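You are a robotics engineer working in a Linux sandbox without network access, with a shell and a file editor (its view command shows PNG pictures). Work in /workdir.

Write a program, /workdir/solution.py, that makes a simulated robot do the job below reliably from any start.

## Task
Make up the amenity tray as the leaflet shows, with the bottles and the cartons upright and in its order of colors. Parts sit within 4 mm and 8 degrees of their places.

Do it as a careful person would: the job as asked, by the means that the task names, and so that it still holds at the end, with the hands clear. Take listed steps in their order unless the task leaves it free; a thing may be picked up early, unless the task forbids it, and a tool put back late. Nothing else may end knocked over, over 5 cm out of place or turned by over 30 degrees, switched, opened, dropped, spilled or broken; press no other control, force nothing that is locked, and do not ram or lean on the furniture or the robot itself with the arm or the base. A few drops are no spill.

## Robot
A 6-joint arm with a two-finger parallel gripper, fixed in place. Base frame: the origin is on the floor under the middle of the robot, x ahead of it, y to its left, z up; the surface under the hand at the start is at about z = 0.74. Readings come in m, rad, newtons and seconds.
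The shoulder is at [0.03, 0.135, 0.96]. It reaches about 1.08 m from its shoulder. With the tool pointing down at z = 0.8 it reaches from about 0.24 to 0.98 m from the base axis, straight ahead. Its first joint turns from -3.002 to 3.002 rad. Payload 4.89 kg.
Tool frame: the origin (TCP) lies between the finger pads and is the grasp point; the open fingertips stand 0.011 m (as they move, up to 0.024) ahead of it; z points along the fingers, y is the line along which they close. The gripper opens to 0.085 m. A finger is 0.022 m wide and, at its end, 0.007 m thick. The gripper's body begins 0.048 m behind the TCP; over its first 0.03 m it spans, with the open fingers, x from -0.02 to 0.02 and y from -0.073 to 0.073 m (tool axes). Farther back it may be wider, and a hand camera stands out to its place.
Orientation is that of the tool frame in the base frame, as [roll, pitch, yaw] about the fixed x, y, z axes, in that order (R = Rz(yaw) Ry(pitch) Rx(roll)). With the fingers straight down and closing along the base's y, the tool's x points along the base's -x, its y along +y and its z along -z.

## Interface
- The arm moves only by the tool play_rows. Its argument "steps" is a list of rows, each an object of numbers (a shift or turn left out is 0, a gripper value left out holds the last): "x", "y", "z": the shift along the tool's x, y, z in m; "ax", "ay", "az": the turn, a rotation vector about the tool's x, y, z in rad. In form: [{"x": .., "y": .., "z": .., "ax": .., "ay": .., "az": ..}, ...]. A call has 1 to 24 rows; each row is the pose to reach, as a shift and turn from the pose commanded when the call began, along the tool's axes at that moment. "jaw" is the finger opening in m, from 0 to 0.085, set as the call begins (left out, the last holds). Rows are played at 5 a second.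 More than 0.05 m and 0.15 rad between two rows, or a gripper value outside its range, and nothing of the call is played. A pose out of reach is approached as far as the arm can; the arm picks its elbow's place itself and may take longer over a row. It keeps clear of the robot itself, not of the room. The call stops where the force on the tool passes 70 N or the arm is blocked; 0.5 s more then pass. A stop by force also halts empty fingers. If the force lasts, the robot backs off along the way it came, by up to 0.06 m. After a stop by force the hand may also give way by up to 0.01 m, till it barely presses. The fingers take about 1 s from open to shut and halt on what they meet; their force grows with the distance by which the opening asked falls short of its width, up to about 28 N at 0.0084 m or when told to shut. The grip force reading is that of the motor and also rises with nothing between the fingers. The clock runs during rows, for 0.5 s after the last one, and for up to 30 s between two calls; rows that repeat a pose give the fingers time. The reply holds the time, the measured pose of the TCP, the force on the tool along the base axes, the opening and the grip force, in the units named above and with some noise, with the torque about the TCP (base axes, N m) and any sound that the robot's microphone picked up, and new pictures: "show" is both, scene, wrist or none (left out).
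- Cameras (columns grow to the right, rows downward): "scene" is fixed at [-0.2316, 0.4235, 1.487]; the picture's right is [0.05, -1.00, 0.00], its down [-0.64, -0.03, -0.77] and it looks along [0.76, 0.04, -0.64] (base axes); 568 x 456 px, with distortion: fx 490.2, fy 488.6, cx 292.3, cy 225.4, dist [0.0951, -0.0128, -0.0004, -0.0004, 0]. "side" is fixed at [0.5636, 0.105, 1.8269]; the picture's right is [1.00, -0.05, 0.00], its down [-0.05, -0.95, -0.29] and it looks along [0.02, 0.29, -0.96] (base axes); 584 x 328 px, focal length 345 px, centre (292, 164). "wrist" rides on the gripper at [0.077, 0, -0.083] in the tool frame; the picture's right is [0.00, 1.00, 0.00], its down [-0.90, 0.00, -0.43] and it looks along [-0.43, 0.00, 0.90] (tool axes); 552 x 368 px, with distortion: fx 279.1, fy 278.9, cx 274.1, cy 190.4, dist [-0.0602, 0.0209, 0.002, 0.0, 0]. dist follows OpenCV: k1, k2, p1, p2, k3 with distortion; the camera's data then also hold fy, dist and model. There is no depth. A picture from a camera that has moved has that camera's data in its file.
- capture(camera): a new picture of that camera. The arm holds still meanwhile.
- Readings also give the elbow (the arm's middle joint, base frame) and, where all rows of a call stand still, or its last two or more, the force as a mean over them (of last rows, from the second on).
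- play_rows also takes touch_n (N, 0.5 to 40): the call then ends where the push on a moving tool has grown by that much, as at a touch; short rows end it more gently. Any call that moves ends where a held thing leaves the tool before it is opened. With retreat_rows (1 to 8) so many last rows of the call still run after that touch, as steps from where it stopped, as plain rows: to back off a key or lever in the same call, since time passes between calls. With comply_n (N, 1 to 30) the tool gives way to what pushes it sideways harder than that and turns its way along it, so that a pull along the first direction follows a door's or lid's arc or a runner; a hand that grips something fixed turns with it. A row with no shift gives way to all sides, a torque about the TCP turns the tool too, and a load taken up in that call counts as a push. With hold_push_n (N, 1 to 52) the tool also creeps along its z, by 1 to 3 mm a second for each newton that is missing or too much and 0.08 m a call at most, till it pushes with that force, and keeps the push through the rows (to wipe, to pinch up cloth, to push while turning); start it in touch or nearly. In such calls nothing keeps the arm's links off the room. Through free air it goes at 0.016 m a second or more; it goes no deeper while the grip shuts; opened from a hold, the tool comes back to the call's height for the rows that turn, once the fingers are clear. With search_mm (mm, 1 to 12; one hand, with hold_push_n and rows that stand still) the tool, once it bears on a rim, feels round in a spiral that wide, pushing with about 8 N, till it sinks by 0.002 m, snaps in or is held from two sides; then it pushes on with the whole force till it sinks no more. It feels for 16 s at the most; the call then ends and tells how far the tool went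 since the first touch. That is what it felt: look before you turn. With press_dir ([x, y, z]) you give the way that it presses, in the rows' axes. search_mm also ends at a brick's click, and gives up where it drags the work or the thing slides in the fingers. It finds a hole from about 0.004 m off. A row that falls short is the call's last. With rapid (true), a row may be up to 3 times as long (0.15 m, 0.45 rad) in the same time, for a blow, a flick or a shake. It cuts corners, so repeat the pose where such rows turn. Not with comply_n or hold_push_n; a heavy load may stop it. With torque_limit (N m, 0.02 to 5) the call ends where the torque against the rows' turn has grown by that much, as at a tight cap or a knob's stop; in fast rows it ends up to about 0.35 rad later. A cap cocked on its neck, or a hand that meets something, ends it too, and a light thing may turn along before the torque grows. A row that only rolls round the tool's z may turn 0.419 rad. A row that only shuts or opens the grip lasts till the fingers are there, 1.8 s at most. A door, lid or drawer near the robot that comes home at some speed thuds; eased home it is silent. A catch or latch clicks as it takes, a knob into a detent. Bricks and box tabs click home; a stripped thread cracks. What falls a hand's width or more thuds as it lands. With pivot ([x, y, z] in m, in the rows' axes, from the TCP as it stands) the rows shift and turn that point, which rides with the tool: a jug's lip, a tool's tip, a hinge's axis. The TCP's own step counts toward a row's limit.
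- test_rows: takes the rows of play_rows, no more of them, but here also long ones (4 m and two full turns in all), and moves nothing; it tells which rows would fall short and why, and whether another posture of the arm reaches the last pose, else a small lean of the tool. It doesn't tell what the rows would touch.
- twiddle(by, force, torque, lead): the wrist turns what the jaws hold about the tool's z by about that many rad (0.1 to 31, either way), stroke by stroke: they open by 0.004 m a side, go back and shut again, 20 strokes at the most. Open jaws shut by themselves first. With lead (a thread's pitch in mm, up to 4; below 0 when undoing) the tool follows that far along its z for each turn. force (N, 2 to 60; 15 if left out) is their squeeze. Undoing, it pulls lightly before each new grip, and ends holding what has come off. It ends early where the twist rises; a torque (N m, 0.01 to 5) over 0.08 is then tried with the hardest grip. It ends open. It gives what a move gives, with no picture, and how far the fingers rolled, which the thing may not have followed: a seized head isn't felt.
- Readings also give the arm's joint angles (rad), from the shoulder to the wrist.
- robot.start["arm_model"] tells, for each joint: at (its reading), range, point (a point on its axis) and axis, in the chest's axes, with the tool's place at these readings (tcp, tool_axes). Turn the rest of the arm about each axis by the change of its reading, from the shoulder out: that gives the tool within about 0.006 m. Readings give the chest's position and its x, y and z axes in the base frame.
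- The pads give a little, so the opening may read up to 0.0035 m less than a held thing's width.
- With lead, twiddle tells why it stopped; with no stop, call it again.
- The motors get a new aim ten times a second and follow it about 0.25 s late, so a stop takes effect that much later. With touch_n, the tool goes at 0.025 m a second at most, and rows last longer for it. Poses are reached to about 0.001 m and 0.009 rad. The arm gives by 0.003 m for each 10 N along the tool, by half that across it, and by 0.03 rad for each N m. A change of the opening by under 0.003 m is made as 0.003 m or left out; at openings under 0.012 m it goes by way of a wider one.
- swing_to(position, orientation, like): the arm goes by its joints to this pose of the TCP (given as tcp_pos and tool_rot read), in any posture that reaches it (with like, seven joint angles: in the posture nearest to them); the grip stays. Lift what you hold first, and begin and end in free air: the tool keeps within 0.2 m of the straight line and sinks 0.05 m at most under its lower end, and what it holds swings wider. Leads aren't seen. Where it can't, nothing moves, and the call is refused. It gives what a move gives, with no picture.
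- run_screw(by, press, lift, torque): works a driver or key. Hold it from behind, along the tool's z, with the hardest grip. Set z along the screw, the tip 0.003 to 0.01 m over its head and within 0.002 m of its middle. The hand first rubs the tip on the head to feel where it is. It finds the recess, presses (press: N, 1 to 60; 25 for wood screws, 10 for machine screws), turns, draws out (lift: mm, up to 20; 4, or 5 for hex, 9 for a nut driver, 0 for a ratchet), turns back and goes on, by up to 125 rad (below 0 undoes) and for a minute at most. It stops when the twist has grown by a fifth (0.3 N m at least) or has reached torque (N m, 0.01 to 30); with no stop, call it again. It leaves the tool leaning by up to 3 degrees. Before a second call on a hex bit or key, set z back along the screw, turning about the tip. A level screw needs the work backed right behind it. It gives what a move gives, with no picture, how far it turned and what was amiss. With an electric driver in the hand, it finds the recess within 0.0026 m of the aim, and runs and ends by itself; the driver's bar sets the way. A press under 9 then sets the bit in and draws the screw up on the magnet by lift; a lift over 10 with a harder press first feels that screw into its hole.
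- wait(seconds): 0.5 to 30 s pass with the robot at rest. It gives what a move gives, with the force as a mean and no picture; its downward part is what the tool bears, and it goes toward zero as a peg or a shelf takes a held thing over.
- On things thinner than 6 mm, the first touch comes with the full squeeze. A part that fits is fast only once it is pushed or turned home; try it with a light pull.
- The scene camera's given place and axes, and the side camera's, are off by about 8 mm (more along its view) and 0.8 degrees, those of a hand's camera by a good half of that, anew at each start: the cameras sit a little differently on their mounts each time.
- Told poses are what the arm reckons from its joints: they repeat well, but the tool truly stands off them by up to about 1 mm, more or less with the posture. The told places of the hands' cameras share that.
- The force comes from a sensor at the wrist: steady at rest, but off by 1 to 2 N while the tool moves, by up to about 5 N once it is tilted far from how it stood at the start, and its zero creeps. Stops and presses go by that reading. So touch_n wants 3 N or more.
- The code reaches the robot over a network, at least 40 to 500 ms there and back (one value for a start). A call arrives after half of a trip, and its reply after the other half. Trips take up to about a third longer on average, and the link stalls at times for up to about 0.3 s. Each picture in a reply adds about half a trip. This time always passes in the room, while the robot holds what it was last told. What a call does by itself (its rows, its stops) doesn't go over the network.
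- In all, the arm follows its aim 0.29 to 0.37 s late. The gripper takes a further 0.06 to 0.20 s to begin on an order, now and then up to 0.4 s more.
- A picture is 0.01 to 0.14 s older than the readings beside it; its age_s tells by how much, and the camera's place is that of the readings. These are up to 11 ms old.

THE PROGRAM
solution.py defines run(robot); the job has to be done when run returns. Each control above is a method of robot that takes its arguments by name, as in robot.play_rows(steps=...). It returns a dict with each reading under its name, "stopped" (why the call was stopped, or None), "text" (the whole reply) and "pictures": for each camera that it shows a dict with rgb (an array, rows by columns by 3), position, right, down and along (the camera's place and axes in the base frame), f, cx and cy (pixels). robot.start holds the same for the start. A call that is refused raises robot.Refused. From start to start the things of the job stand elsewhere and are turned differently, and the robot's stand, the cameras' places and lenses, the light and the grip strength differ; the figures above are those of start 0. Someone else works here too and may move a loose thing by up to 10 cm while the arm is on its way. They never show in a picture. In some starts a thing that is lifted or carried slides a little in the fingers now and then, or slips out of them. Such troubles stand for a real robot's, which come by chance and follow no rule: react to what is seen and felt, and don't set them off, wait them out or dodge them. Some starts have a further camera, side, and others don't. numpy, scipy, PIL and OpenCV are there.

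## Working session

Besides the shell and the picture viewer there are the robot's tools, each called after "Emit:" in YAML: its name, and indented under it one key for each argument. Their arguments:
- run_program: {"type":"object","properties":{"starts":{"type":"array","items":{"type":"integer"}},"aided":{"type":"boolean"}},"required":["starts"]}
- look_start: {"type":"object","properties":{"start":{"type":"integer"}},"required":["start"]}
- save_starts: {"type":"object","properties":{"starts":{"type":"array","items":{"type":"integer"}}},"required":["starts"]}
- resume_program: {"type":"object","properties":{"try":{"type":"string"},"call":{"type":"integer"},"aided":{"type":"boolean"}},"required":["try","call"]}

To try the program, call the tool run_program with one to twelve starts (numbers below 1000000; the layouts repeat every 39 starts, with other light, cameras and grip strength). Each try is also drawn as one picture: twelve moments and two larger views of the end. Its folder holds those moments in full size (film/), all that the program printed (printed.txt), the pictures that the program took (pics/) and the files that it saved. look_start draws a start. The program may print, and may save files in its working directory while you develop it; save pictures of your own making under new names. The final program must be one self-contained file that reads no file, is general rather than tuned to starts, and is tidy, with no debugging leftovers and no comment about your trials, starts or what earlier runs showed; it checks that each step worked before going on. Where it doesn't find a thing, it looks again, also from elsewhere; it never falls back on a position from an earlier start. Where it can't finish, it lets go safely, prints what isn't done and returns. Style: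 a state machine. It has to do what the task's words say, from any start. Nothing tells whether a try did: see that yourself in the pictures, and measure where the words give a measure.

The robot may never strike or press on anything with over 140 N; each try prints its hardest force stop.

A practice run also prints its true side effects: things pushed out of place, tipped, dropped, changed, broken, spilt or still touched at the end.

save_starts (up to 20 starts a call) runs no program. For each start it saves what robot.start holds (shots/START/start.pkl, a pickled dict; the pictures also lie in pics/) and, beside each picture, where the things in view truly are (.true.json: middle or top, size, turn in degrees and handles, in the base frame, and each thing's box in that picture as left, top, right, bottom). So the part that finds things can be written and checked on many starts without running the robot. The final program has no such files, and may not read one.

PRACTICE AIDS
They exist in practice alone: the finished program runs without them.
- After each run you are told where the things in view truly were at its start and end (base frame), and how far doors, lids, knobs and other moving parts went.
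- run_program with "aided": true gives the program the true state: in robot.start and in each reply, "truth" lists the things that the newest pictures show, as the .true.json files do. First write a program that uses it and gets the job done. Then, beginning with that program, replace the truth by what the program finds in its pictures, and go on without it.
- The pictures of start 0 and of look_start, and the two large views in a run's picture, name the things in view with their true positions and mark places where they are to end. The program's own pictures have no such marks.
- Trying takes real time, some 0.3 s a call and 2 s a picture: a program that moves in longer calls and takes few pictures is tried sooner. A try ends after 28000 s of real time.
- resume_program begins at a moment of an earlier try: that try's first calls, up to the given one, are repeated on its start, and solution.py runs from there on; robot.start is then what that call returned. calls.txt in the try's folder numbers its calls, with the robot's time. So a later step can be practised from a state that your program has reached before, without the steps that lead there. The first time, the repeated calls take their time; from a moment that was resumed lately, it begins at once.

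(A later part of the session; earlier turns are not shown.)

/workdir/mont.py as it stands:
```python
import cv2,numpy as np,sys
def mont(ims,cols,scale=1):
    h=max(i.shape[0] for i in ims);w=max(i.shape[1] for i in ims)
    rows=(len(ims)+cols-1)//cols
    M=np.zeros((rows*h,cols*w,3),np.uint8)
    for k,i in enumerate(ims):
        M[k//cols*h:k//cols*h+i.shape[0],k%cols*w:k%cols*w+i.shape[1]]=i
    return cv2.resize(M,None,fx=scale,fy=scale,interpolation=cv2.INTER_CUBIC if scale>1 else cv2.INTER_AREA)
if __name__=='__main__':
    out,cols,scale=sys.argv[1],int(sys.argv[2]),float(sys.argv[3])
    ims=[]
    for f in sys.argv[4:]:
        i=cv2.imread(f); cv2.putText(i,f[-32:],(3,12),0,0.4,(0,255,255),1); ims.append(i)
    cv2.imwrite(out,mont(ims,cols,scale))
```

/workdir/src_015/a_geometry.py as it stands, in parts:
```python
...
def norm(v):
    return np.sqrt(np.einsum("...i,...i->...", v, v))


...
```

Emit:
run_program:
  starts: [215,226,230,232,231,242,218,221,224,228,236,239]

```text
start 215: the program ran to its end; ended at 723 s after 379 calls; force stops 0; side effects: none; picture: runs/022_start215/film.png
truly, at the start (base frame, m): bamboo bottle stand middle [0.408, 0.698, 0.766], turned -45.0 degrees; guest shampoo bottle middle [0.308, 0.59, 0.794], turned -109.0 degrees; guest conditioner bottle middle [0.296, 0.7, 0.794], turned 115.0 degrees; guest body wash bottle middle [0.369, 0.659, 0.794], turned -148.0 degrees; guest lotion bottle middle [0.396, 0.608, 0.794], turned -45.0 degrees; soap saucer middle [0.18, 0.635, 0.758], turned 26.0 degrees; wrapped soap middle [0.302, 0.493, 0.761], turned -45.0 degrees; frosted rinsing glass middle [0.829, 0.332, 0.79], turned -63.0 degrees; glass cover middle [0.704, 0.258, 0.756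], turned -45.0 degrees; frosted rinsing glass middle [0.907, 0.243, 0.79], turned -43.0 degrees; glass cover middle [0.762, 0.123, 0.756], turned 79.0 degrees; dental kit carton middle [0.865, 0.186, 0.783], turned 122.0 degrees; shower cap carton middle [0.615, 0.157, 0.783], turned -144.0 degrees; cotton pad carton middle [0.779, 0.28, 0.783], turned -58.0 degrees; amenity tray middle [0.516, 0.396, 0.762], turned -45.0 degrees; amenity board middle [0.534, 0.414, 0.745], turned -45.0 degrees
truly, at the end (base frame, m): bamboo bottle stand middle [0.502, 0.48, 0.772], turned -45.0 degrees; guest shampoo bottle middle [0.458, 0.525, 0.806], turned 166.0 degrees; guest conditioner bottle middle [0.487, 0.494, 0.806], turned -63.0 degrees; guest body wash bottle middle [0.517, 0.465, 0.806], turned -142.0 degrees; guest lotion bottle middle [0.547, 0.434, 0.806], turned 66.0 degrees; soap saucer middle [0.415, 0.435, 0.772], turned 135.0 degrees; wrapped soap middle [0.415, 0.435, 0.784], turned -45.0 degrees; frosted rinsing glass middle [0.59, 0.389, 0.796], turned -18.0 degrees; glass cover middle [0.591, 0.389, 0.831], turned 120.0 degrees; frosted rinsing glass middle [0.637, 0.342, 0.796], turned -116.0 degrees; glass cover middle [0.637, 0.342, 0.831], turned -126.0 degrees; dental kit carton middle [0.483, 0.364, 0.789], turned 136.0 degrees; shower cap carton middle [0.525, 0.322, 0.789], turned -45.0 degrees; cotton pad carton middle [0.566, 0.28, 0.789], turned -45.0 degrees; amenity tray middle [0.516, 0.396, 0.762], turned -45.0 degrees; amenity board middle [0.534, 0.414, 0.745], turned -45.0 degrees
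The tray is made up as the leaflet shows.

start 226: the program ran to its end; ended at 804 s after 393 calls; force stops 0; side effects: none; picture: runs/022_start226/film.png
truly, at the start (base frame, m): bamboo bottle stand middle [0.75, 0.347, 0.766], turned -117.0 degrees; guest shampoo bottle middle [0.468, 0.091, 0.794], turned -179.0 degrees; guest conditioner bottle middle [0.66, 0.355, 0.794], turned -90.0 degrees; guest body wash bottle middle [0.588, 0.474, 0.756], turned -178.0 degrees; guest lotion bottle middle [0.51, 0.24, 0.794], turned 114.0 degrees; soap saucer middle [0.441, 0.407, 0.755], turned 99.0 degrees; wrapped soap middle [0.598, 0.288, 0.761], turned 172.0 degrees; frosted rinsing glass middle [0.725, -0.215, 0.79], turned -90.0 degrees; glass cover middle [0.587, -0.235, 0.756], turned 177.0 degrees; frosted rinsing glass middle [0.757, -0.376, 0.79], turned -7.0 degrees; glass cover middle [0.548, -0.38, 0.756], turned -121.0 degrees; dental kit carton middle [0.675, -0.373, 0.783], turned -14.0 degrees; shower cap carton middle [0.525, -0.198, 0.783], turned -90.0 degrees; cotton pad carton middle [0.476, -0.207, 0.783], turned -159.0 degrees
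truly, at the end (base frame, m): bamboo bottle stand middle [0.645, 0.083, 0.772], turned -90.0 degrees; guest shampoo bottle middle [0.645, 0.145, 0.806], turned -174.0 degrees; guest conditioner bottle middle [0.645, 0.103, 0.806], turned -107.0 degrees; guest body wash bottle middle [0.645, 0.062, 0.806], turned 122.0 degrees; guest lotion bottle middle [0.645, 0.021, 0.806], turned -71.0 degrees; soap saucer middle [0.551, 0.114, 0.772], turned 90.0 degrees; wrapped soap middle [0.551, 0.114, 0.784], turned -90.0 degrees; frosted rinsing glass middle [0.643, -0.042, 0.796], turned 106.0 degrees; glass cover middle [0.643, -0.042, 0.831], turned 118.0 degrees; frosted rinsing glass middle [0.643, -0.109, 0.796], turned 98.0 degrees; glass cover middle [0.642, -0.108, 0.831], turned -129.0 degrees; dental kit carton middle [0.549, 0.015, 0.789], turned 90.0 degrees; shower cap carton middle [0.549, -0.043, 0.789], turned 90.0 degrees; cotton pad carton middle [0.549, -0.1, 0.789], turned -90.0 degrees; amenity tray middle [0.595, 0.015, 0.762], turned -90.0 degrees; amenity board middle [0.62, 0.015, 0.745], turned -90.0 degrees
The tray is made up as the leaflet shows.

start 230: the program ran to its end; ended at 881 s after 405 calls; force stops 0; side effects: none; picture: runs/022_start230/film.png
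truly, at the start (base frame, m): bamboo bottle stand middle [0.358, 0.755, 0.766], turned -59.0 degrees; guest shampoo bottle middle [0.293, 0.595, 0.794], turned 102.0 degrees; guest conditioner bottle middle [0.185, 0.787, 0.756], turned 47.0 degrees; guest body wash bottle middle [0.237, 0.668, 0.794], turned -45.0 degrees; guest lotion bottle middle [0.334, 0.652, 0.794], turned 141.0 degrees; soap saucer middle [0.099, 0.579, 0.755], turned -156.0 degrees; wrapped soap middle [0.267, 0.528, 0.761], turned -45.0 degrees; frosted rinsing glass middle [0.735, 0.361, 0.79], turned -45.0 degrees; glass cover middle [0.659, 0.269, 0.756], turned -51.0 degrees; frosted rinsing glass middle [0.692, 0.102, 0.79], turned -123.0 degrees; glass cover middle [0.812, 0.305, 0.756], turned -92.0 degrees; dental kit carton middle [0.841, 0.155, 0.75], turned -144.0 degrees; shower cap carton middle [0.472, 0.251, 0.783], turned -94.0 degrees; cotton pad carton middle [0.554, 0.192, 0.783], turned 109.0 degrees
truly, at the end (base frame, m): bamboo bottle stand middle [0.469, 0.515, 0.772], turned 135.0 degrees; guest shampoo bottle middle [0.425, 0.559, 0.806], turned -86.0 degrees; guest conditioner bottle middle [0.454, 0.529, 0.806], turned 122.0 degrees; guest body wash bottle middle [0.485, 0.499, 0.806], turned -86.0 degrees; guest lotion bottle middle [0.514, 0.47, 0.806], turned -99.0 degrees; soap saucer middle [0.379, 0.471, 0.772], turned 135.0 degrees; wrapped soap middle [0.38, 0.471, 0.784], turned -45.0 degrees; frosted rinsing glass middle [0.555, 0.424, 0.796], turned -15.0 degrees; glass cover middle [0.555, 0.424, 0.831], turned 120.0 degrees; frosted rinsing glass middle [0.603, 0.378, 0.796], turned 177.0 degrees; glass cover middle [0.603, 0.378, 0.831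], turned 127.0 degrees; dental kit carton middle [0.448, 0.399, 0.789], turned 135.0 degrees; shower cap carton middle [0.489, 0.357, 0.789], turned -44.0 degrees; cotton pad carton middle [0.531, 0.317, 0.789], turned -45.0 degrees; amenity tray middle [0.481, 0.431, 0.762], turned -45.0 degrees; amenity board middle [0.499, 0.449, 0.745], turned -45.0 degrees
The tray is made up as the leaflet shows.

start 232: the program ran to its end; ended at 840 s after 392 calls; force stops 0; side effects: none; picture: runs/022_start232/film.png
truly, at the start (base frame, m): bamboo bottle stand middle [0.495, 0.806, 0.766], turned -35.0 degrees; guest shampoo bottle middle [0.431, 0.611, 0.794], turned 81.0 degrees; guest conditioner bottle middle [0.334, 0.79, 0.756], turned 46.0 degrees; guest body wash bottle middle [0.389, 0.68, 0.794], turned -168.0 degrees; guest lotion bottle middle [0.487, 0.705, 0.794], turned -38.0 degrees; soap saucer middle [0.269, 0.609, 0.759], turned 20.0 degrees; wrapped soap middle [0.384, 0.508, 0.761], turned -64.0 degrees; frosted rinsing glass middle [0.877, 0.361, 0.79], turned -45.0 degrees; glass cover middle [0.829, 0.308, 0.756], turned -43.0 degrees; frosted rinsing glass middle [0.986, 0.329, 0.79], turned 84.0 degrees; glass cover middle [0.923, 0.189, 0.756], turned -1.0 degrees; dental kit carton middle [0.81, 0.19, 0.783], turned -67.0 degrees; shower cap carton middle [0.746, 0.219, 0.783], turned -39.0 degrees; cotton pad carton middle [0.697, 0.187, 0.783], turned -170.0 degrees
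truly, at the end (base frame, m): bamboo bottle stand middle [0.609, 0.515, 0.772], turned -45.0 degrees; guest shampoo bottle middle [0.564, 0.56, 0.806], turned -62.0 degrees; guest conditioner bottle middle [0.595, 0.53, 0.806], turned 24.0 degrees; guest body wash bottle middle [0.623, 0.501, 0.806], turned 56.0 degrees; guest lotion bottle middle [0.655, 0.47, 0.806], turned 81.0 degrees; soap saucer middle [0.52, 0.471, 0.772], turned 135.0 degrees; wrapped soap middle [0.519, 0.471, 0.784], turned 135.0 degrees; frosted rinsing glass middle [0.697, 0.425, 0.796], turned 103.0 degrees; glass cover middle [0.697, 0.425, 0.831], turned 27.0 degrees; frosted rinsing glass middle [0.743, 0.377, 0.796], turned -171.0 degrees; glass cover middle [0.743, 0.377, 0.831], turned 120.0 degrees; dental kit carton middle [0.59, 0.399, 0.789], turned -45.0 degrees; shower cap carton middle [0.631, 0.358, 0.789], turned 135.0 degrees; cotton pad carton middle [0.672, 0.317, 0.789], turned -45.0 degrees; amenity tray middle [0.622, 0.432, 0.762], turned -45.0 degrees; amenity board middle [0.64, 0.449, 0.745], turned -45.0 degrees
The tray is made up as the leaflet shows.

start 231: the program ran to its end; ended at 1038 s after 438 calls; force stops 0; side effects: none; picture: runs/022_start231/film.png
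truly, at the start (base frame, m): bamboo bottle stand middle [0.517, 0.769, 0.766], turned 49.0 degrees; guest shampoo bottle middle [0.489, 0.45, 0.794], turned -176.0 degrees; guest conditioner bottle middle [0.386, 0.75, 0.794], turned -25.0 degrees; guest body wash bottle middle [0.311, 0.777, 0.756], turned 44.0 degrees; guest lotion bottle middle [0.537, 0.679, 0.794], turned -45.0 degrees; soap saucer middle [0.309, 0.572, 0.755], turned 176.0 degrees; wrapped soap middle [0.445, 0.588, 0.761], turned -33.0 degrees; frosted rinsing glass middle [0.956, 0.412, 0.79], turned 58.0 degrees; glass cover middle [0.845, 0.329, 0.756], turned -45.0 degrees; frosted rinsing glass middle [1.073, 0.213, 0.766], turned -129.0 degrees; glass cover middle [0.919, 0.28, 0.756], turned -69.0 degrees; dental kit carton middle [0.905, 0.188, 0.783], turned 121.0 degrees; shower cap carton middle [0.724, 0.221, 0.783], turned -15.0 degrees; cotton pad carton middle [0.774, 0.29, 0.783], turned 157.0 degrees; amenity tray middle [0.658, 0.467, 0.762], turned -45.0 degrees; amenity board middle [0.675, 0.484, 0.745], turned -45.0 degrees
truly, at the end (base frame, m): bamboo bottle stand middle [0.645, 0.549, 0.772], turned 135.0 degrees; guest shampoo bottle middle [0.6, 0.594, 0.806], turned 3.0 degrees; guest conditioner bottle middle [0.63, 0.563, 0.806], turned 97.0 degrees; guest body wash bottle middle [0.659, 0.534, 0.806], turned 51.0 degrees; guest lotion bottle middle [0.689, 0.504, 0.806], turned -26.0 degrees; soap saucer middle [0.555, 0.506, 0.772], turned 135.0 degrees; wrapped soap middle [0.555, 0.506, 0.784], turned -45.0 degrees; frosted rinsing glass middle [0.731, 0.46, 0.796], turned 142.0 degrees; glass cover middle [0.731, 0.46, 0.831], turned 105.0 degrees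; frosted rinsing glass middle [0.778, 0.413, 0.796], turned 87.0 degrees; glass cover middle [0.778, 0.413, 0.831], turned 39.0 degrees; dental kit carton middle [0.625, 0.434, 0.789], turned 136.0 degrees; shower cap carton middle [0.665, 0.393, 0.789], turned -45.0 degrees; cotton pad carton middle [0.707, 0.351, 0.789], turned -45.0 degrees; amenity tray middle [0.658, 0.467, 0.762], turned -45.0 degrees; amenity board middle [0.675, 0.484, 0.745], turned -45.0 degrees
The tray is made up as the leaflet shows.

start 242: the program ran to its end; ended at 755 s after 375 calls; force stops 0; side effects: none; picture: runs/022_start242/film.png
truly, at the start (base frame, m): bamboo bottle stand middle [0.37, 0.891, 0.765], turned -80.0 degrees; guest shampoo bottle middle [0.267, 0.697, 0.794], turned 179.0 degrees; guest conditioner bottle middle [0.25, 0.809, 0.794], turned -59.0 degrees; guest body wash bottle middle [0.213, 0.759, 0.794], turned 48.0 degrees; guest lotion bottle middle [0.361, 0.714, 0.794], turned -45.0 degrees; soap saucer middle [0.099, 0.658, 0.755], turned 125.0 degrees; wrapped soap middle [0.267, 0.599, 0.761], turned -45.0 degrees; frosted rinsing glass middle [0.747, 0.402, 0.79], turned 44.0 degrees; glass cover middle [0.664, 0.325, 0.756], turned 103.0 degrees; frosted rinsing glass middle [0.859, 0.37, 0.79], turned -160.0 degrees; glass cover middle [0.781, 0.281, 0.756], turned 53.0 degrees; dental kit carton middle [0.713, 0.24, 0.783], turned 102.0 degrees; shower cap carton middle [0.563, 0.273, 0.783], turned -108.0 degrees; cotton pad carton middle [0.605, 0.231, 0.783], turned 23.0 degrees; amenity tray middle [0.481, 0.502, 0.762], turned -45.0 degrees; amenity board middle [0.499, 0.52, 0.745], turned -45.0 degrees
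truly, at the end (base frame, m): bamboo bottle stand middle [0.468, 0.585, 0.772], turned 135.0 degrees; guest shampoo bottle middle [0.424, 0.629, 0.806], turned 35.0 degrees; guest conditioner bottle middle [0.454, 0.599, 0.806], turned 36.0 degrees; guest body wash bottle middle [0.482, 0.571, 0.806], turned 6.0 degrees; guest lotion bottle middle [0.513, 0.54, 0.806], turned 67.0 degrees; soap saucer middle [0.379, 0.541, 0.772], turned -45.0 degrees; wrapped soap middle [0.378, 0.542, 0.784], turned -45.0 degrees; frosted rinsing glass middle [0.556, 0.496, 0.796], turned -49.0 degrees; glass cover middle [0.556, 0.496, 0.831], turned -8.0 degrees; frosted rinsing glass middle [0.601, 0.448, 0.796], turned -34.0 degrees; glass cover middle [0.602, 0.447, 0.831], turned -9.0 degrees; dental kit carton middle [0.448, 0.47, 0.789], turned -45.0 degrees; shower cap carton middle [0.489, 0.429, 0.789], turned -45.0 degrees; cotton pad carton middle [0.529, 0.387, 0.789], turned 135.0 degrees; amenity tray middle [0.481, 0.502, 0.762], turned -45.0 degrees; amenity board middle [0.499, 0.52, 0.745], turned -45.0 degrees
The tray is made up as the leaflet shows.

start 218: the program ran to its end; ended at 770 s after 418 calls; force stops 0; side effects: none; picture: runs/022_start218/film.png
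truly, at the start (base frame, m): bamboo bottle stand middle [0.732, 0.155, 0.766], turned -90.0 degrees; guest shampoo bottle middle [0.596, 0.145, 0.794], turned -178.0 degrees; guest conditioner bottle middle [0.671, 0.248, 0.794], turned -30.0 degrees; guest body wash bottle middle [0.608, 0.253, 0.794], turned -47.0 degrees; guest lotion bottle middle [0.66, 0.1, 0.794], turned -90.0 degrees; soap saucer middle [0.426, 0.146, 0.755], turned -140.0 degrees; wrapped soap middle [0.512, 0.085, 0.761], turned -90.0 degrees; frosted rinsing glass middle [0.717, -0.383, 0.79], turned 95.0 degrees; glass cover middle [0.609, -0.362, 0.756], turned 125.0 degrees; frosted rinsing glass middle [0.753, -0.508, 0.79], turned -35.0 degrees; glass cover middle [0.636, -0.497, 0.756], turned 126.0 degrees; dental kit carton middle [0.554, -0.496, 0.783], turned -55.0 degrees; shower cap carton middle [0.477, -0.371, 0.783], turned 39.0 degrees; cotton pad carton middle [0.525, -0.424, 0.783], turned -90.0 degrees; amenity tray middle [0.595, -0.135, 0.762], turned -90.0 degrees; amenity board middle [0.62, -0.135, 0.745], turned -90.0 degrees
truly, at the end (base frame, m): bamboo bottle stand middle [0.644, -0.068, 0.772], turned -90.0 degrees; guest shampoo bottle middle [0.645, -0.005, 0.806], turned -42.0 degrees; guest conditioner bottle middle [0.644, -0.047, 0.806], turned -102.0 degrees; guest body wash bottle middle [0.644, -0.089, 0.806], turned -52.0 degrees; guest lotion bottle middle [0.644, -0.131, 0.806], turned -16.0 degrees; soap saucer middle [0.551, -0.036, 0.772], turned -90.0 degrees; wrapped soap middle [0.551, -0.035, 0.784], turned 91.0 degrees; frosted rinsing glass middle [0.643, -0.192, 0.796], turned -28.0 degrees; glass cover middle [0.643, -0.192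, 0.831], turned 161.0 degrees; frosted rinsing glass middle [0.643, -0.259, 0.796], turned -1.0 degrees; glass cover middle [0.643, -0.259, 0.831], turned -12.0 degrees; dental kit carton middle [0.548, -0.135, 0.789], turned -90.0 degrees; shower cap carton middle [0.549, -0.193, 0.789], turned 90.0 degrees; cotton pad carton middle [0.549, -0.252, 0.789], turned -90.0 degrees; amenity tray middle [0.595, -0.135, 0.762], turned -90.0 degrees; amenity board middle [0.62, -0.135, 0.745], turned -90.0 degrees
The tray is made up as the leaflet shows.

start 221: the program ran to its end; ended at 781 s after 399 calls; force stops 0; side effects: none; picture: runs/022_start221/film.png
truly, at the start (base frame, m): bamboo bottle stand middle [0.24, 0.872, 0.766], turned -39.0 degrees; guest shampoo bottle middle [0.287, 0.445, 0.794], turned 126.0 degrees; guest conditioner bottle middle [0.253, 0.768, 0.794], turned -27.0 degrees; guest body wash bottle middle [0.151, 0.779, 0.794], turned 124.0 degrees; guest lotion bottle middle [0.29, 0.714, 0.794], turned -45.0 degrees; soap saucer middle [0.071, 0.704, 0.759], turned 178.0 degrees; wrapped soap middle [0.243, 0.639, 0.761], turned -176.0 degrees; frosted rinsing glass middle [0.699, 0.412, 0.79], turned 97.0 degrees; glass cover middle [0.509, 0.225, 0.756], turned 140.0 degrees; frosted rinsing glass middle [0.77, 0.334, 0.79], turned -59.0 degrees; glass cover middle [0.735, 0.244, 0.754], turned -149.0 degrees; dental kit carton middle [0.694, 0.306, 0.783], turned -170.0 degrees; shower cap carton middle [0.467, 0.277, 0.783], turned -140.0 degrees; cotton pad carton middle [0.606, 0.293, 0.783], turned -134.0 degrees
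truly, at the end (base frame, m): bamboo bottle stand middle [0.397, 0.586, 0.772], turned -45.0 degrees; guest shampoo bottle middle [0.352, 0.63, 0.806], turned 151.0 degrees; guest conditioner bottle middle [0.381, 0.6, 0.806], turned -180.0 degrees; guest body wash bottle middle [0.412, 0.57, 0.806], turned 13.0 degrees; guest lotion bottle middle [0.442, 0.542, 0.806], turned 151.0 degrees; soap saucer middle [0.309, 0.541, 0.772], turned -45.0 degrees; wrapped soap middle [0.309, 0.541, 0.784], turned -45.0 degrees; frosted rinsing glass middle [0.484, 0.495, 0.796], turned -161.0 degrees; glass cover middle [0.483, 0.495, 0.831], turned -18.0 degrees; frosted rinsing glass middle [0.531, 0.449, 0.796], turned 176.0 degrees; glass cover middle [0.532, 0.449, 0.831], turned 22.0 degrees; dental kit carton middle [0.377, 0.469, 0.789], turned 134.0 degrees; shower cap carton middle [0.419, 0.428, 0.789], turned -45.0 degrees; cotton pad carton middle [0.46, 0.387, 0.789], turned 135.0 degrees; amenity tray middle [0.41, 0.502, 0.762], turned -45.0 degrees; amenity board middle [0.428, 0.52, 0.745], turned -45.0 degrees
The tray is made up as the leaflet shows.

start 224: the program ran to its end; ended at 815 s after 404 calls; force stops 0; side effects: none; picture: runs/022_start224/film.png
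truly, at the start (base frame, m): bamboo bottle stand middle [0.302, 0.804, 0.766], turned -45.0 degrees; guest shampoo bottle middle [0.24, 0.665, 0.794], turned -45.0 degrees; guest conditioner bottle middle [0.216, 0.788, 0.794], turned -45.0 degrees; guest body wash bottle middle [0.094, 0.835, 0.756], turned 44.0 degrees; guest lotion bottle middle [0.268, 0.738, 0.794], turned 127.0 degrees; soap saucer middle [0.059, 0.703, 0.759], turned -29.0 degrees; wrapped soap middle [0.202, 0.626, 0.761], turned 125.0 degrees; frosted rinsing glass middle [0.665, 0.431, 0.79], turned -45.0 degrees; glass cover middle [0.503, 0.22, 0.756], turned 36.0 degrees; frosted rinsing glass middle [0.709, 0.365, 0.79], turned -61.0 degrees; glass cover middle [0.731, 0.252, 0.755], turned 26.0 degrees; dental kit carton middle [0.659, 0.286, 0.783], turned 35.0 degrees; shower cap carton middle [0.584, 0.344, 0.783], turned 78.0 degrees; cotton pad carton middle [0.573, 0.267, 0.783], turned 20.0 degrees; amenity tray middle [0.41, 0.502, 0.762], turned -45.0 degrees; amenity board middle [0.428, 0.52, 0.745], turned -45.0 degrees
truly, at the end (base frame, m): bamboo bottle stand middle [0.397, 0.585, 0.772], turned 135.0 degrees; guest shampoo bottle middle [0.352, 0.63, 0.806], turned 95.0 degrees; guest conditioner bottle middle [0.383, 0.599, 0.806], turned -11.0 degrees; guest body wash bottle middle [0.411, 0.571, 0.806], turned 50.0 degrees; guest lotion bottle middle [0.442, 0.541, 0.806], turned -19.0 degrees; soap saucer middle [0.309, 0.541, 0.772], turned -45.0 degrees; wrapped soap middle [0.308, 0.54, 0.784], turned -44.0 degrees; frosted rinsing glass middle [0.485, 0.496, 0.796], turned 141.0 degrees; glass cover middle [0.485, 0.496, 0.831], turned 87.0 degrees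; frosted rinsing glass middle [0.532, 0.448, 0.796], turned -155.0 degrees; glass cover middle [0.532, 0.449, 0.831], turned -168.0 degrees; dental kit carton middle [0.378, 0.469, 0.789], turned 135.0 degrees; shower cap carton middle [0.418, 0.428, 0.789], turned -45.0 degrees; cotton pad carton middle [0.459, 0.388, 0.789], turned -45.0 degrees; amenity tray middle [0.41, 0.502, 0.762], turned -45.0 degrees; amenity board middle [0.428, 0.52, 0.745], turned -45.0 degrees
The tray is made up as the leaflet shows.

start 228: the program ran to its end; ended at 884 s after 389 calls; force stops 0; side effects: none; picture: runs/022_start228/film.png
truly, at the start (base frame, m): bamboo bottle stand middle [0.421, 0.761, 0.766], turned -51.0 degrees; guest shampoo bottle middle [0.374, 0.624, 0.794], turned 152.0 degrees; guest conditioner bottle middle [0.316, 0.647, 0.794], turned -154.0 degrees; guest body wash bottle middle [0.262, 0.694, 0.794], turned 149.0 degrees; guest lotion bottle middle [0.412, 0.384, 0.794], turned 179.0 degrees; soap saucer middle [0.223, 0.595, 0.759], turned 115.0 degrees; wrapped soap middle [0.306, 0.534, 0.761], turned 29.0 degrees; frosted rinsing glass middle [0.81, 0.346, 0.79], turned -67.0 degrees; glass cover middle [0.739, 0.293, 0.756], turned -45.0 degrees; frosted rinsing glass middle [0.94, 0.268, 0.79], turned -147.0 degrees; glass cover middle [0.839, 0.182, 0.756], turned -104.0 degrees; dental kit carton middle [0.764, 0.209, 0.783], turned 48.0 degrees; shower cap carton middle [0.651, 0.152, 0.783], turned 66.0 degrees; cotton pad carton middle [0.706, 0.228, 0.783], turned -120.0 degrees
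truly, at the end (base frame, m): bamboo bottle stand middle [0.539, 0.515, 0.772], turned -45.0 degrees; guest shampoo bottle middle [0.495, 0.559, 0.806], turned -152.0 degrees; guest conditioner bottle middle [0.525, 0.529, 0.806], turned 168.0 degrees; guest body wash bottle middle [0.554, 0.5, 0.806], turned -102.0 degrees; guest lotion bottle middle [0.584, 0.471, 0.806], turned 166.0 degrees; soap saucer middle [0.449, 0.471, 0.772], turned -45.0 degrees; wrapped soap middle [0.449, 0.471, 0.784], turned -45.0 degrees; frosted rinsing glass middle [0.627, 0.425, 0.796], turned 173.0 degrees; glass cover middle [0.627, 0.425, 0.831], turned 9.0 degrees; frosted rinsing glass middle [0.673, 0.377, 0.796], turned -52.0 degrees; glass cover middle [0.673, 0.377, 0.831], turned 32.0 degrees; dental kit carton middle [0.519, 0.398, 0.789], turned 136.0 degrees; shower cap carton middle [0.561, 0.358, 0.789], turned 135.0 degrees; cotton pad carton middle [0.601, 0.317, 0.789], turned 136.0 degrees; amenity tray middle [0.552, 0.431, 0.762], turned -45.0 degrees; amenity board middle [0.569, 0.449, 0.745], turned -45.0 degrees
The tray is made up as the leaflet shows.

start 236: the program ran to its end; ended at 859 s after 428 calls; force stops 0; side effects: none; picture: runs/022_start236/film.png
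truly, at the start (base frame, m): bamboo bottle stand middle [0.363, 0.785, 0.766], turned 41.0 degrees; guest shampoo bottle middle [0.493, 0.735, 0.794], turned -176.0 degrees; guest conditioner bottle middle [0.404, 0.696, 0.794], turned 35.0 degrees; guest body wash bottle middle [0.18, 0.726, 0.756], turned 43.0 degrees; guest lotion bottle middle [0.368, 0.635, 0.794], turned 131.0 degrees; soap saucer middle [0.26, 0.606, 0.759], turned -45.0 degrees; wrapped soap middle [0.337, 0.528, 0.761], turned -45.0 degrees; frosted rinsing glass middle [0.806, 0.361, 0.79], turned -45.0 degrees; glass cover middle [0.739, 0.293, 0.756], turned -45.0 degrees; frosted rinsing glass middle [0.944, 0.4, 0.766], turned -37.0 degrees; glass cover middle [0.853, 0.177, 0.756], turned -179.0 degrees; dental kit carton middle [0.844, 0.078, 0.762], turned -54.0 degrees; shower cap carton middle [0.52, 0.286, 0.783], turned -58.0 degrees; cotton pad carton middle [0.669, 0.232, 0.783], turned 115.0 degrees; amenity tray middle [0.552, 0.431, 0.762], turned -45.0 degrees; amenity board middle [0.569, 0.449, 0.745], turned -45.0 degrees
truly, at the end (base frame, m): bamboo bottle stand middle [0.539, 0.515, 0.772], turned 135.0 degrees; guest shampoo bottle middle [0.494, 0.561, 0.806], turned 22.0 degrees; guest conditioner bottle middle [0.524, 0.531, 0.806], turned 80.0 degrees; guest body wash bottle middle [0.554, 0.501, 0.806], turned 136.0 degrees; guest lotion bottle middle [0.584, 0.471, 0.806], turned -76.0 degrees; soap saucer middle [0.45, 0.471, 0.772], turned 135.0 degrees; wrapped soap middle [0.45, 0.47, 0.784], turned -45.0 degrees; frosted rinsing glass middle [0.625, 0.425, 0.796], turned -18.0 degrees; glass cover middle [0.625, 0.425, 0.831], turned 85.0 degrees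; frosted rinsing glass middle [0.674, 0.377, 0.796], turned 103.0 degrees; glass cover middle [0.674, 0.376, 0.831], turned 100.0 degrees; dental kit carton middle [0.52, 0.399, 0.789], turned -45.0 degrees; shower cap carton middle [0.56, 0.358, 0.789], turned 135.0 degrees; cotton pad carton middle [0.601, 0.316, 0.789], turned 135.0 degrees; amenity tray middle [0.552, 0.431, 0.762], turned -45.0 degrees; amenity board middle [0.569, 0.449, 0.745], turned -45.0 degrees
The tray is made up as the leaflet shows.

start 239: the program ran to its end; ended at 709 s after 373 calls; force stops 0; side effects: none; picture: runs/022_start239/film.png
truly, at the start (base frame, m): bamboo bottle stand middle [0.346, 0.803, 0.766], turned 128.0 degrees; guest shampoo bottle middle [0.326, 0.608, 0.794], turned -127.0 degrees; guest conditioner bottle middle [0.32, 0.707, 0.794], turned -91.0 degrees; guest body wash bottle middle [0.209, 0.652, 0.794], turned 7.0 degrees; guest lotion bottle middle [0.327, 0.403, 0.794], turned -137.0 degrees; soap saucer middle [0.107, 0.57, 0.755], turned 32.0 degrees; wrapped soap middle [0.235, 0.519, 0.761], turned -64.0 degrees; frosted rinsing glass middle [0.781, 0.36, 0.79], turned 163.0 degrees; glass cover middle [0.646, 0.279, 0.756], turned -108.0 degrees; frosted rinsing glass middle [0.857, 0.262, 0.79], turned -180.0 degrees; glass cover middle [0.807, 0.176, 0.754], turned -17.0 degrees; dental kit carton middle [0.697, 0.14, 0.783], turned 130.0 degrees; shower cap carton middle [0.574, 0.198, 0.783], turned 50.0 degrees; cotton pad carton middle [0.636, 0.178, 0.783], turned -45.0 degrees; amenity tray middle [0.481, 0.432, 0.762], turned -45.0 degrees; amenity board middle [0.498, 0.449, 0.745], turned -45.0 degrees
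truly, at the end (base frame, m): bamboo bottle stand middle [0.468, 0.515, 0.772], turned 135.0 degrees; guest shampoo bottle middle [0.423, 0.56, 0.806], turned -41.0 degrees; guest conditioner bottle middle [0.454, 0.53, 0.806], turned -59.0 degrees; guest body wash bottle middle [0.484, 0.501, 0.806], turned -127.0 degrees; guest lotion bottle middle [0.513, 0.47, 0.806], turned -108.0 degrees; soap saucer middle [0.379, 0.471, 0.772], turned 135.0 degrees; wrapped soap middle [0.379, 0.47, 0.784], turned -45.0 degrees; frosted rinsing glass middle [0.555, 0.425, 0.796], turned -32.0 degrees; glass cover middle [0.555, 0.425, 0.831], turned 109.0 degrees; frosted rinsing glass middle [0.602, 0.378, 0.796], turned -39.0 degrees; glass cover middle [0.602, 0.378, 0.831], turned 166.0 degrees; dental kit carton middle [0.448, 0.399, 0.789], turned 136.0 degrees; shower cap carton middle [0.489, 0.358, 0.789], turned 135.0 degrees; cotton pad carton middle [0.529, 0.317, 0.789], turned 135.0 degrees; amenity tray middle [0.481, 0.432, 0.762], turned -45.0 degrees; amenity board middle [0.498, 0.449, 0.745], turned -45.0 degrees
The tray is made up as the leaflet shows.
```

```bash
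cd /workdir && cp solution.py final_022.py && cp -r src src_022 && python cnt.py 022; cat cnt.py; cat meas.py; ls runs/022_start231 | head -20
```

```text
runs/022_start215 0 []
runs/022_start218 1 [('178', 333.8)]
runs/022_start221 1 [('87', 168.7)]
runs/022_start224 0 []
runs/022_start226 1 [('302', 623.8)]
runs/022_start228 0 []
runs/022_start230 0 []
runs/022_start231 0 []
runs/022_start232 0 []
runs/022_start236 0 []
runs/022_start239 0 []
runs/022_start242 0 []
import glob,sys,re
for d in sorted(glob.glob(f'runs/{sys.argv[1]}_*')):
    rows=[l.split() for l in open(d+'/calls.txt')]
    t=[float(r[1]) for r in rows]; n=[r[3] for r in rows]
    rec=[(rows[i][0],t[i]) for i in range(1,len(rows)-1) if n[i]=='wait' and n[i+1]!='capture' and t[i]-t[i-1]>1.45]
    print(d,len(rec),rec)
import numpy as np
seats=[(-68,50),(-131,50),(-89,50),(-47,50),(-5,50),(-100,-44),(-100,-44),(57,48),(57,48),(124,48),(124,48),(0,-46),(58,-46),(116,-46)]
def meas(D):
    c=np.sqrt(.5); R=np.array([[c,-c],[c,c]])
    for s,v in D.items():
        v=np.array(v.split(),float).reshape(-1,2); p=(v[:-1]-v[-1])@R.T
        e=np.linalg.norm(p-seats,axis=1); print(s,'max %.1f mm'%e.max(),'part',e.argmax())
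calls.txt
film
film.png
pics
printed.txt
solution.py
```

View /workdir/runs/022_start231/film.png

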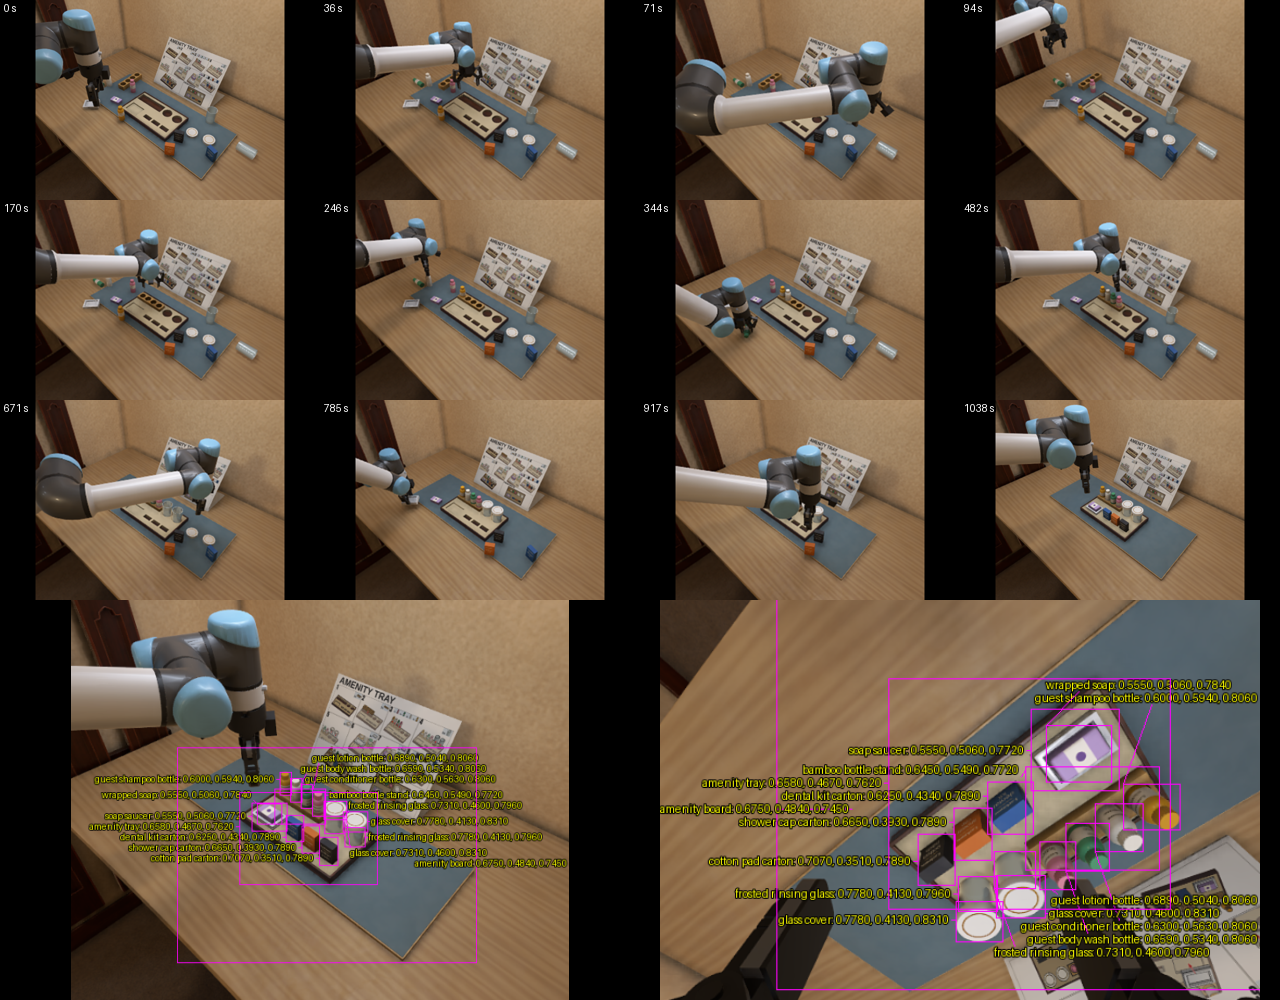

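```bash
cd /workdir && python - <<'E'
import numpy as np
from meas import seats
D={
215:(-45,"502 480 458 525 487 494 517 465 547 434 415 435 415 435 590 389 591 389 637 342 637 342 483 364 525 322 566 280 516 396"),
226:(-90,"645 83 645 145 645 103 645 62 645 21 551 114 551 114 643 -42 643 -42 643 -109 642 -108 549 15 549 -43 549 -100 595 15"),
230:(-45,"469 515 425 559 454 529 485 499 514 470 379 471 380 471 555 424 555 424 603 378 603 378 448 399 489 357 531 317 481 431"),
232:(-45,"609 515 564 560 595 530 623 501 655 470 520 471 519 471 697 425 697 425 743 377 743 377 590 399 631 358 672 317 622 432"),
231:(-45,"645 549 600 594 630 563 659 534 689 504 555 506 555 506 731 460 731 460 778 413 778 413 625 434 665 393 707 351 658 467"),
242:(-45,"468 585 424 629 454 599 482 571 513 540 379 541 378 542 556 496 556 496 601 448 602 447 448 470 489 429 529 387 481 502"),
218:(-90,"644 -68 645 -5 644 -47 644 -89 644 -131 551 -36 551 -35 643 -192 643 -192 643 -259 643 -259 548 -135 549 -193 549 -252 595 -135"),
221:(-45,"397 586 352 630 381 600 412 570 442 542 309 541 309 541 484 495 483 495 531 449 532 449 377 469 419 428 460 387 410 502"),
224:(-45,"397 585 352 630 383 599 411 571 442 541 309 541 308 540 485 496 485 496 532 448 532 449 378 469 418 428 459 388 410 502"),
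228:(-45,"539 515 495 559 525 529 554 500 584 471 449 471 449 471 627 425 627 425 673 377 673 377 519 398 561 358 601 317 552 431"),
236:(-45,"539 515 494 561 524 531 554 501 584 471 450 471 450 470 625 425 625 425 674 377 674 376 520 399 560 358 601 316 552 431"),
239:(-45,"468 515 423 560 454 530 484 501 513 470 379 471 379 470 555 425 555 425 602 378 602 378 448 399 489 358 529 317 481 432"),
}
for s,(a,v) in D.items():
    a=np.radians(-a);R=np.array([[np.cos(a),-np.sin(a)],[np.sin(a),np.cos(a)]])
    v=np.array(v.split(),float).reshape(-1,2); p=(v[:-1]-v[-1])@R.T
    e=np.linalg.norm(p-seats,axis=1); print(s,'max %.1f mm'%e.max(),'part',e.argmax())
E
for x in "218 168 192" "221 78 100" "226 292 315"; do set -- $x; echo == $1; awk -v a=$2 -v b=$3 '$1>=a && $1<=b' runs/022_start$1/calls.txt | cut -c1-110 | tr '\n' ';'; echo; done; cat capm.py
```

```text
215 max 1.5 mm part 13
226 max 1.4 mm part 10
230 max 2.0 mm part 3
232 max 1.5 mm part 4
231 max 2.3 mm part 2
242 max 1.6 mm part 9
218 max 1.4 mm part 4
221 max 1.5 mm part 2
224 max 1.6 mm part 6
228 max 1.2 mm part 5
236 max 2.1 mm part 1
239 max 1.6 mm part 6
== 218
168 318.8 s wait;169 318.9 s capture;170 320.3 s play_rows;171 322.0 s play_rows;172 323.0 s wait;173 323.1 s capture;174 326.1 s play_rows;175 328.1 s play_rows;176 329.8 s play_rows;177 331.7 s play_rows;178 333.8 s wait;179 338.2 s play_rows;180 339.9 s play_rows;181 341.0 s wait;182 341.0 s capture;183 344.0 s play_rows;184 345.0 s wait;185 345.1 s capture;186 348.0 s play_rows;187 349.1 s wait;188 349.1 s capture;189 354.8 s play_rows;190 355.8 s wait;191 355.9 s capture;192 357.5 s play_rows;
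== 221
78 152.4 s capture;79 154.3 s play_rows;80 157.4 s play_rows;81 158.5 s wait;82 158.7 s capture;83 161.7 s play_rows;84 163.4 s play_rows;85 165.1 s play_rows;86 166.6 s play_rows;87 168.7 s wait;88 172.9 s play_rows;89 174.8 s play_rows;90 175.9 s wait;91 176.0 s capture;92 179.0 s play_rows;93 180.1 s wait;94 180.2 s capture;95 183.3 s play_rows;96 184.4 s wait;97 184.5 s capture;98 188.8 s play_rows;99 189.9 s wait;100 190.0 s capture;
== 226
292 605.5 s wait;293 605.7 s capture;294 607.7 s play_rows;295 610.9 s play_rows;296 612.1 s wait;297 612.2 s capture;298 615.4 s play_rows;299 617.7 s play_rows;300 619.6 s play_rows;301 621.6 s play_rows;302 623.8 s wait;303 627.1 s play_rows;304 629.3 s play_rows;305 630.5 s wait;306 630.7 s capture;307 633.8 s play_rows;308 635.0 s wait;309 635.1 s capture;310 638.4 s play_rows;311 639.5 s wait;312 639.7 s capture;313 646.2 s play_rows;314 647.4 s wait;315 647.6 s capture;
import glob,cv2,os,sys
from mont import mont
d=glob.glob('runs/'+sys.argv[1])[0]
rows=[l.split() for l in open(d+'/calls.txt')]
caps=[int(r[0]) for r in rows if r[3]=='capture']
fs=sorted(f for f in glob.glob(d+'/pics/*.png') if not os.path.basename(f).startswith('000'))
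ims=[]
for c in sys.argv[5:]:
    i=cv2.imread(fs[caps.index(int(c))]); cv2.putText(i,c,(5,24),0,0.8,(0,255,255),2); ims.append(i)
cv2.imwrite(sys.argv[2],mont(ims,int(sys.argv[3]),float(sys.argv[4])))
```

```bash
cd /workdir && python capm.py '022*218' v/a1.png 3 0.7 173 182 185 && python capm.py '022*221' v/a2.png 3 0.7 82 91 94 && python capm.py '022*226' v/a3.png 3 0.7 297 306 309 && python -c "
import cv2,numpy as np
cv2.imwrite('v/a.png',np.vstack([cv2.imread(f'v/a{i}.png') for i in (1,2,3)]))"
```

```text
(no output)
```

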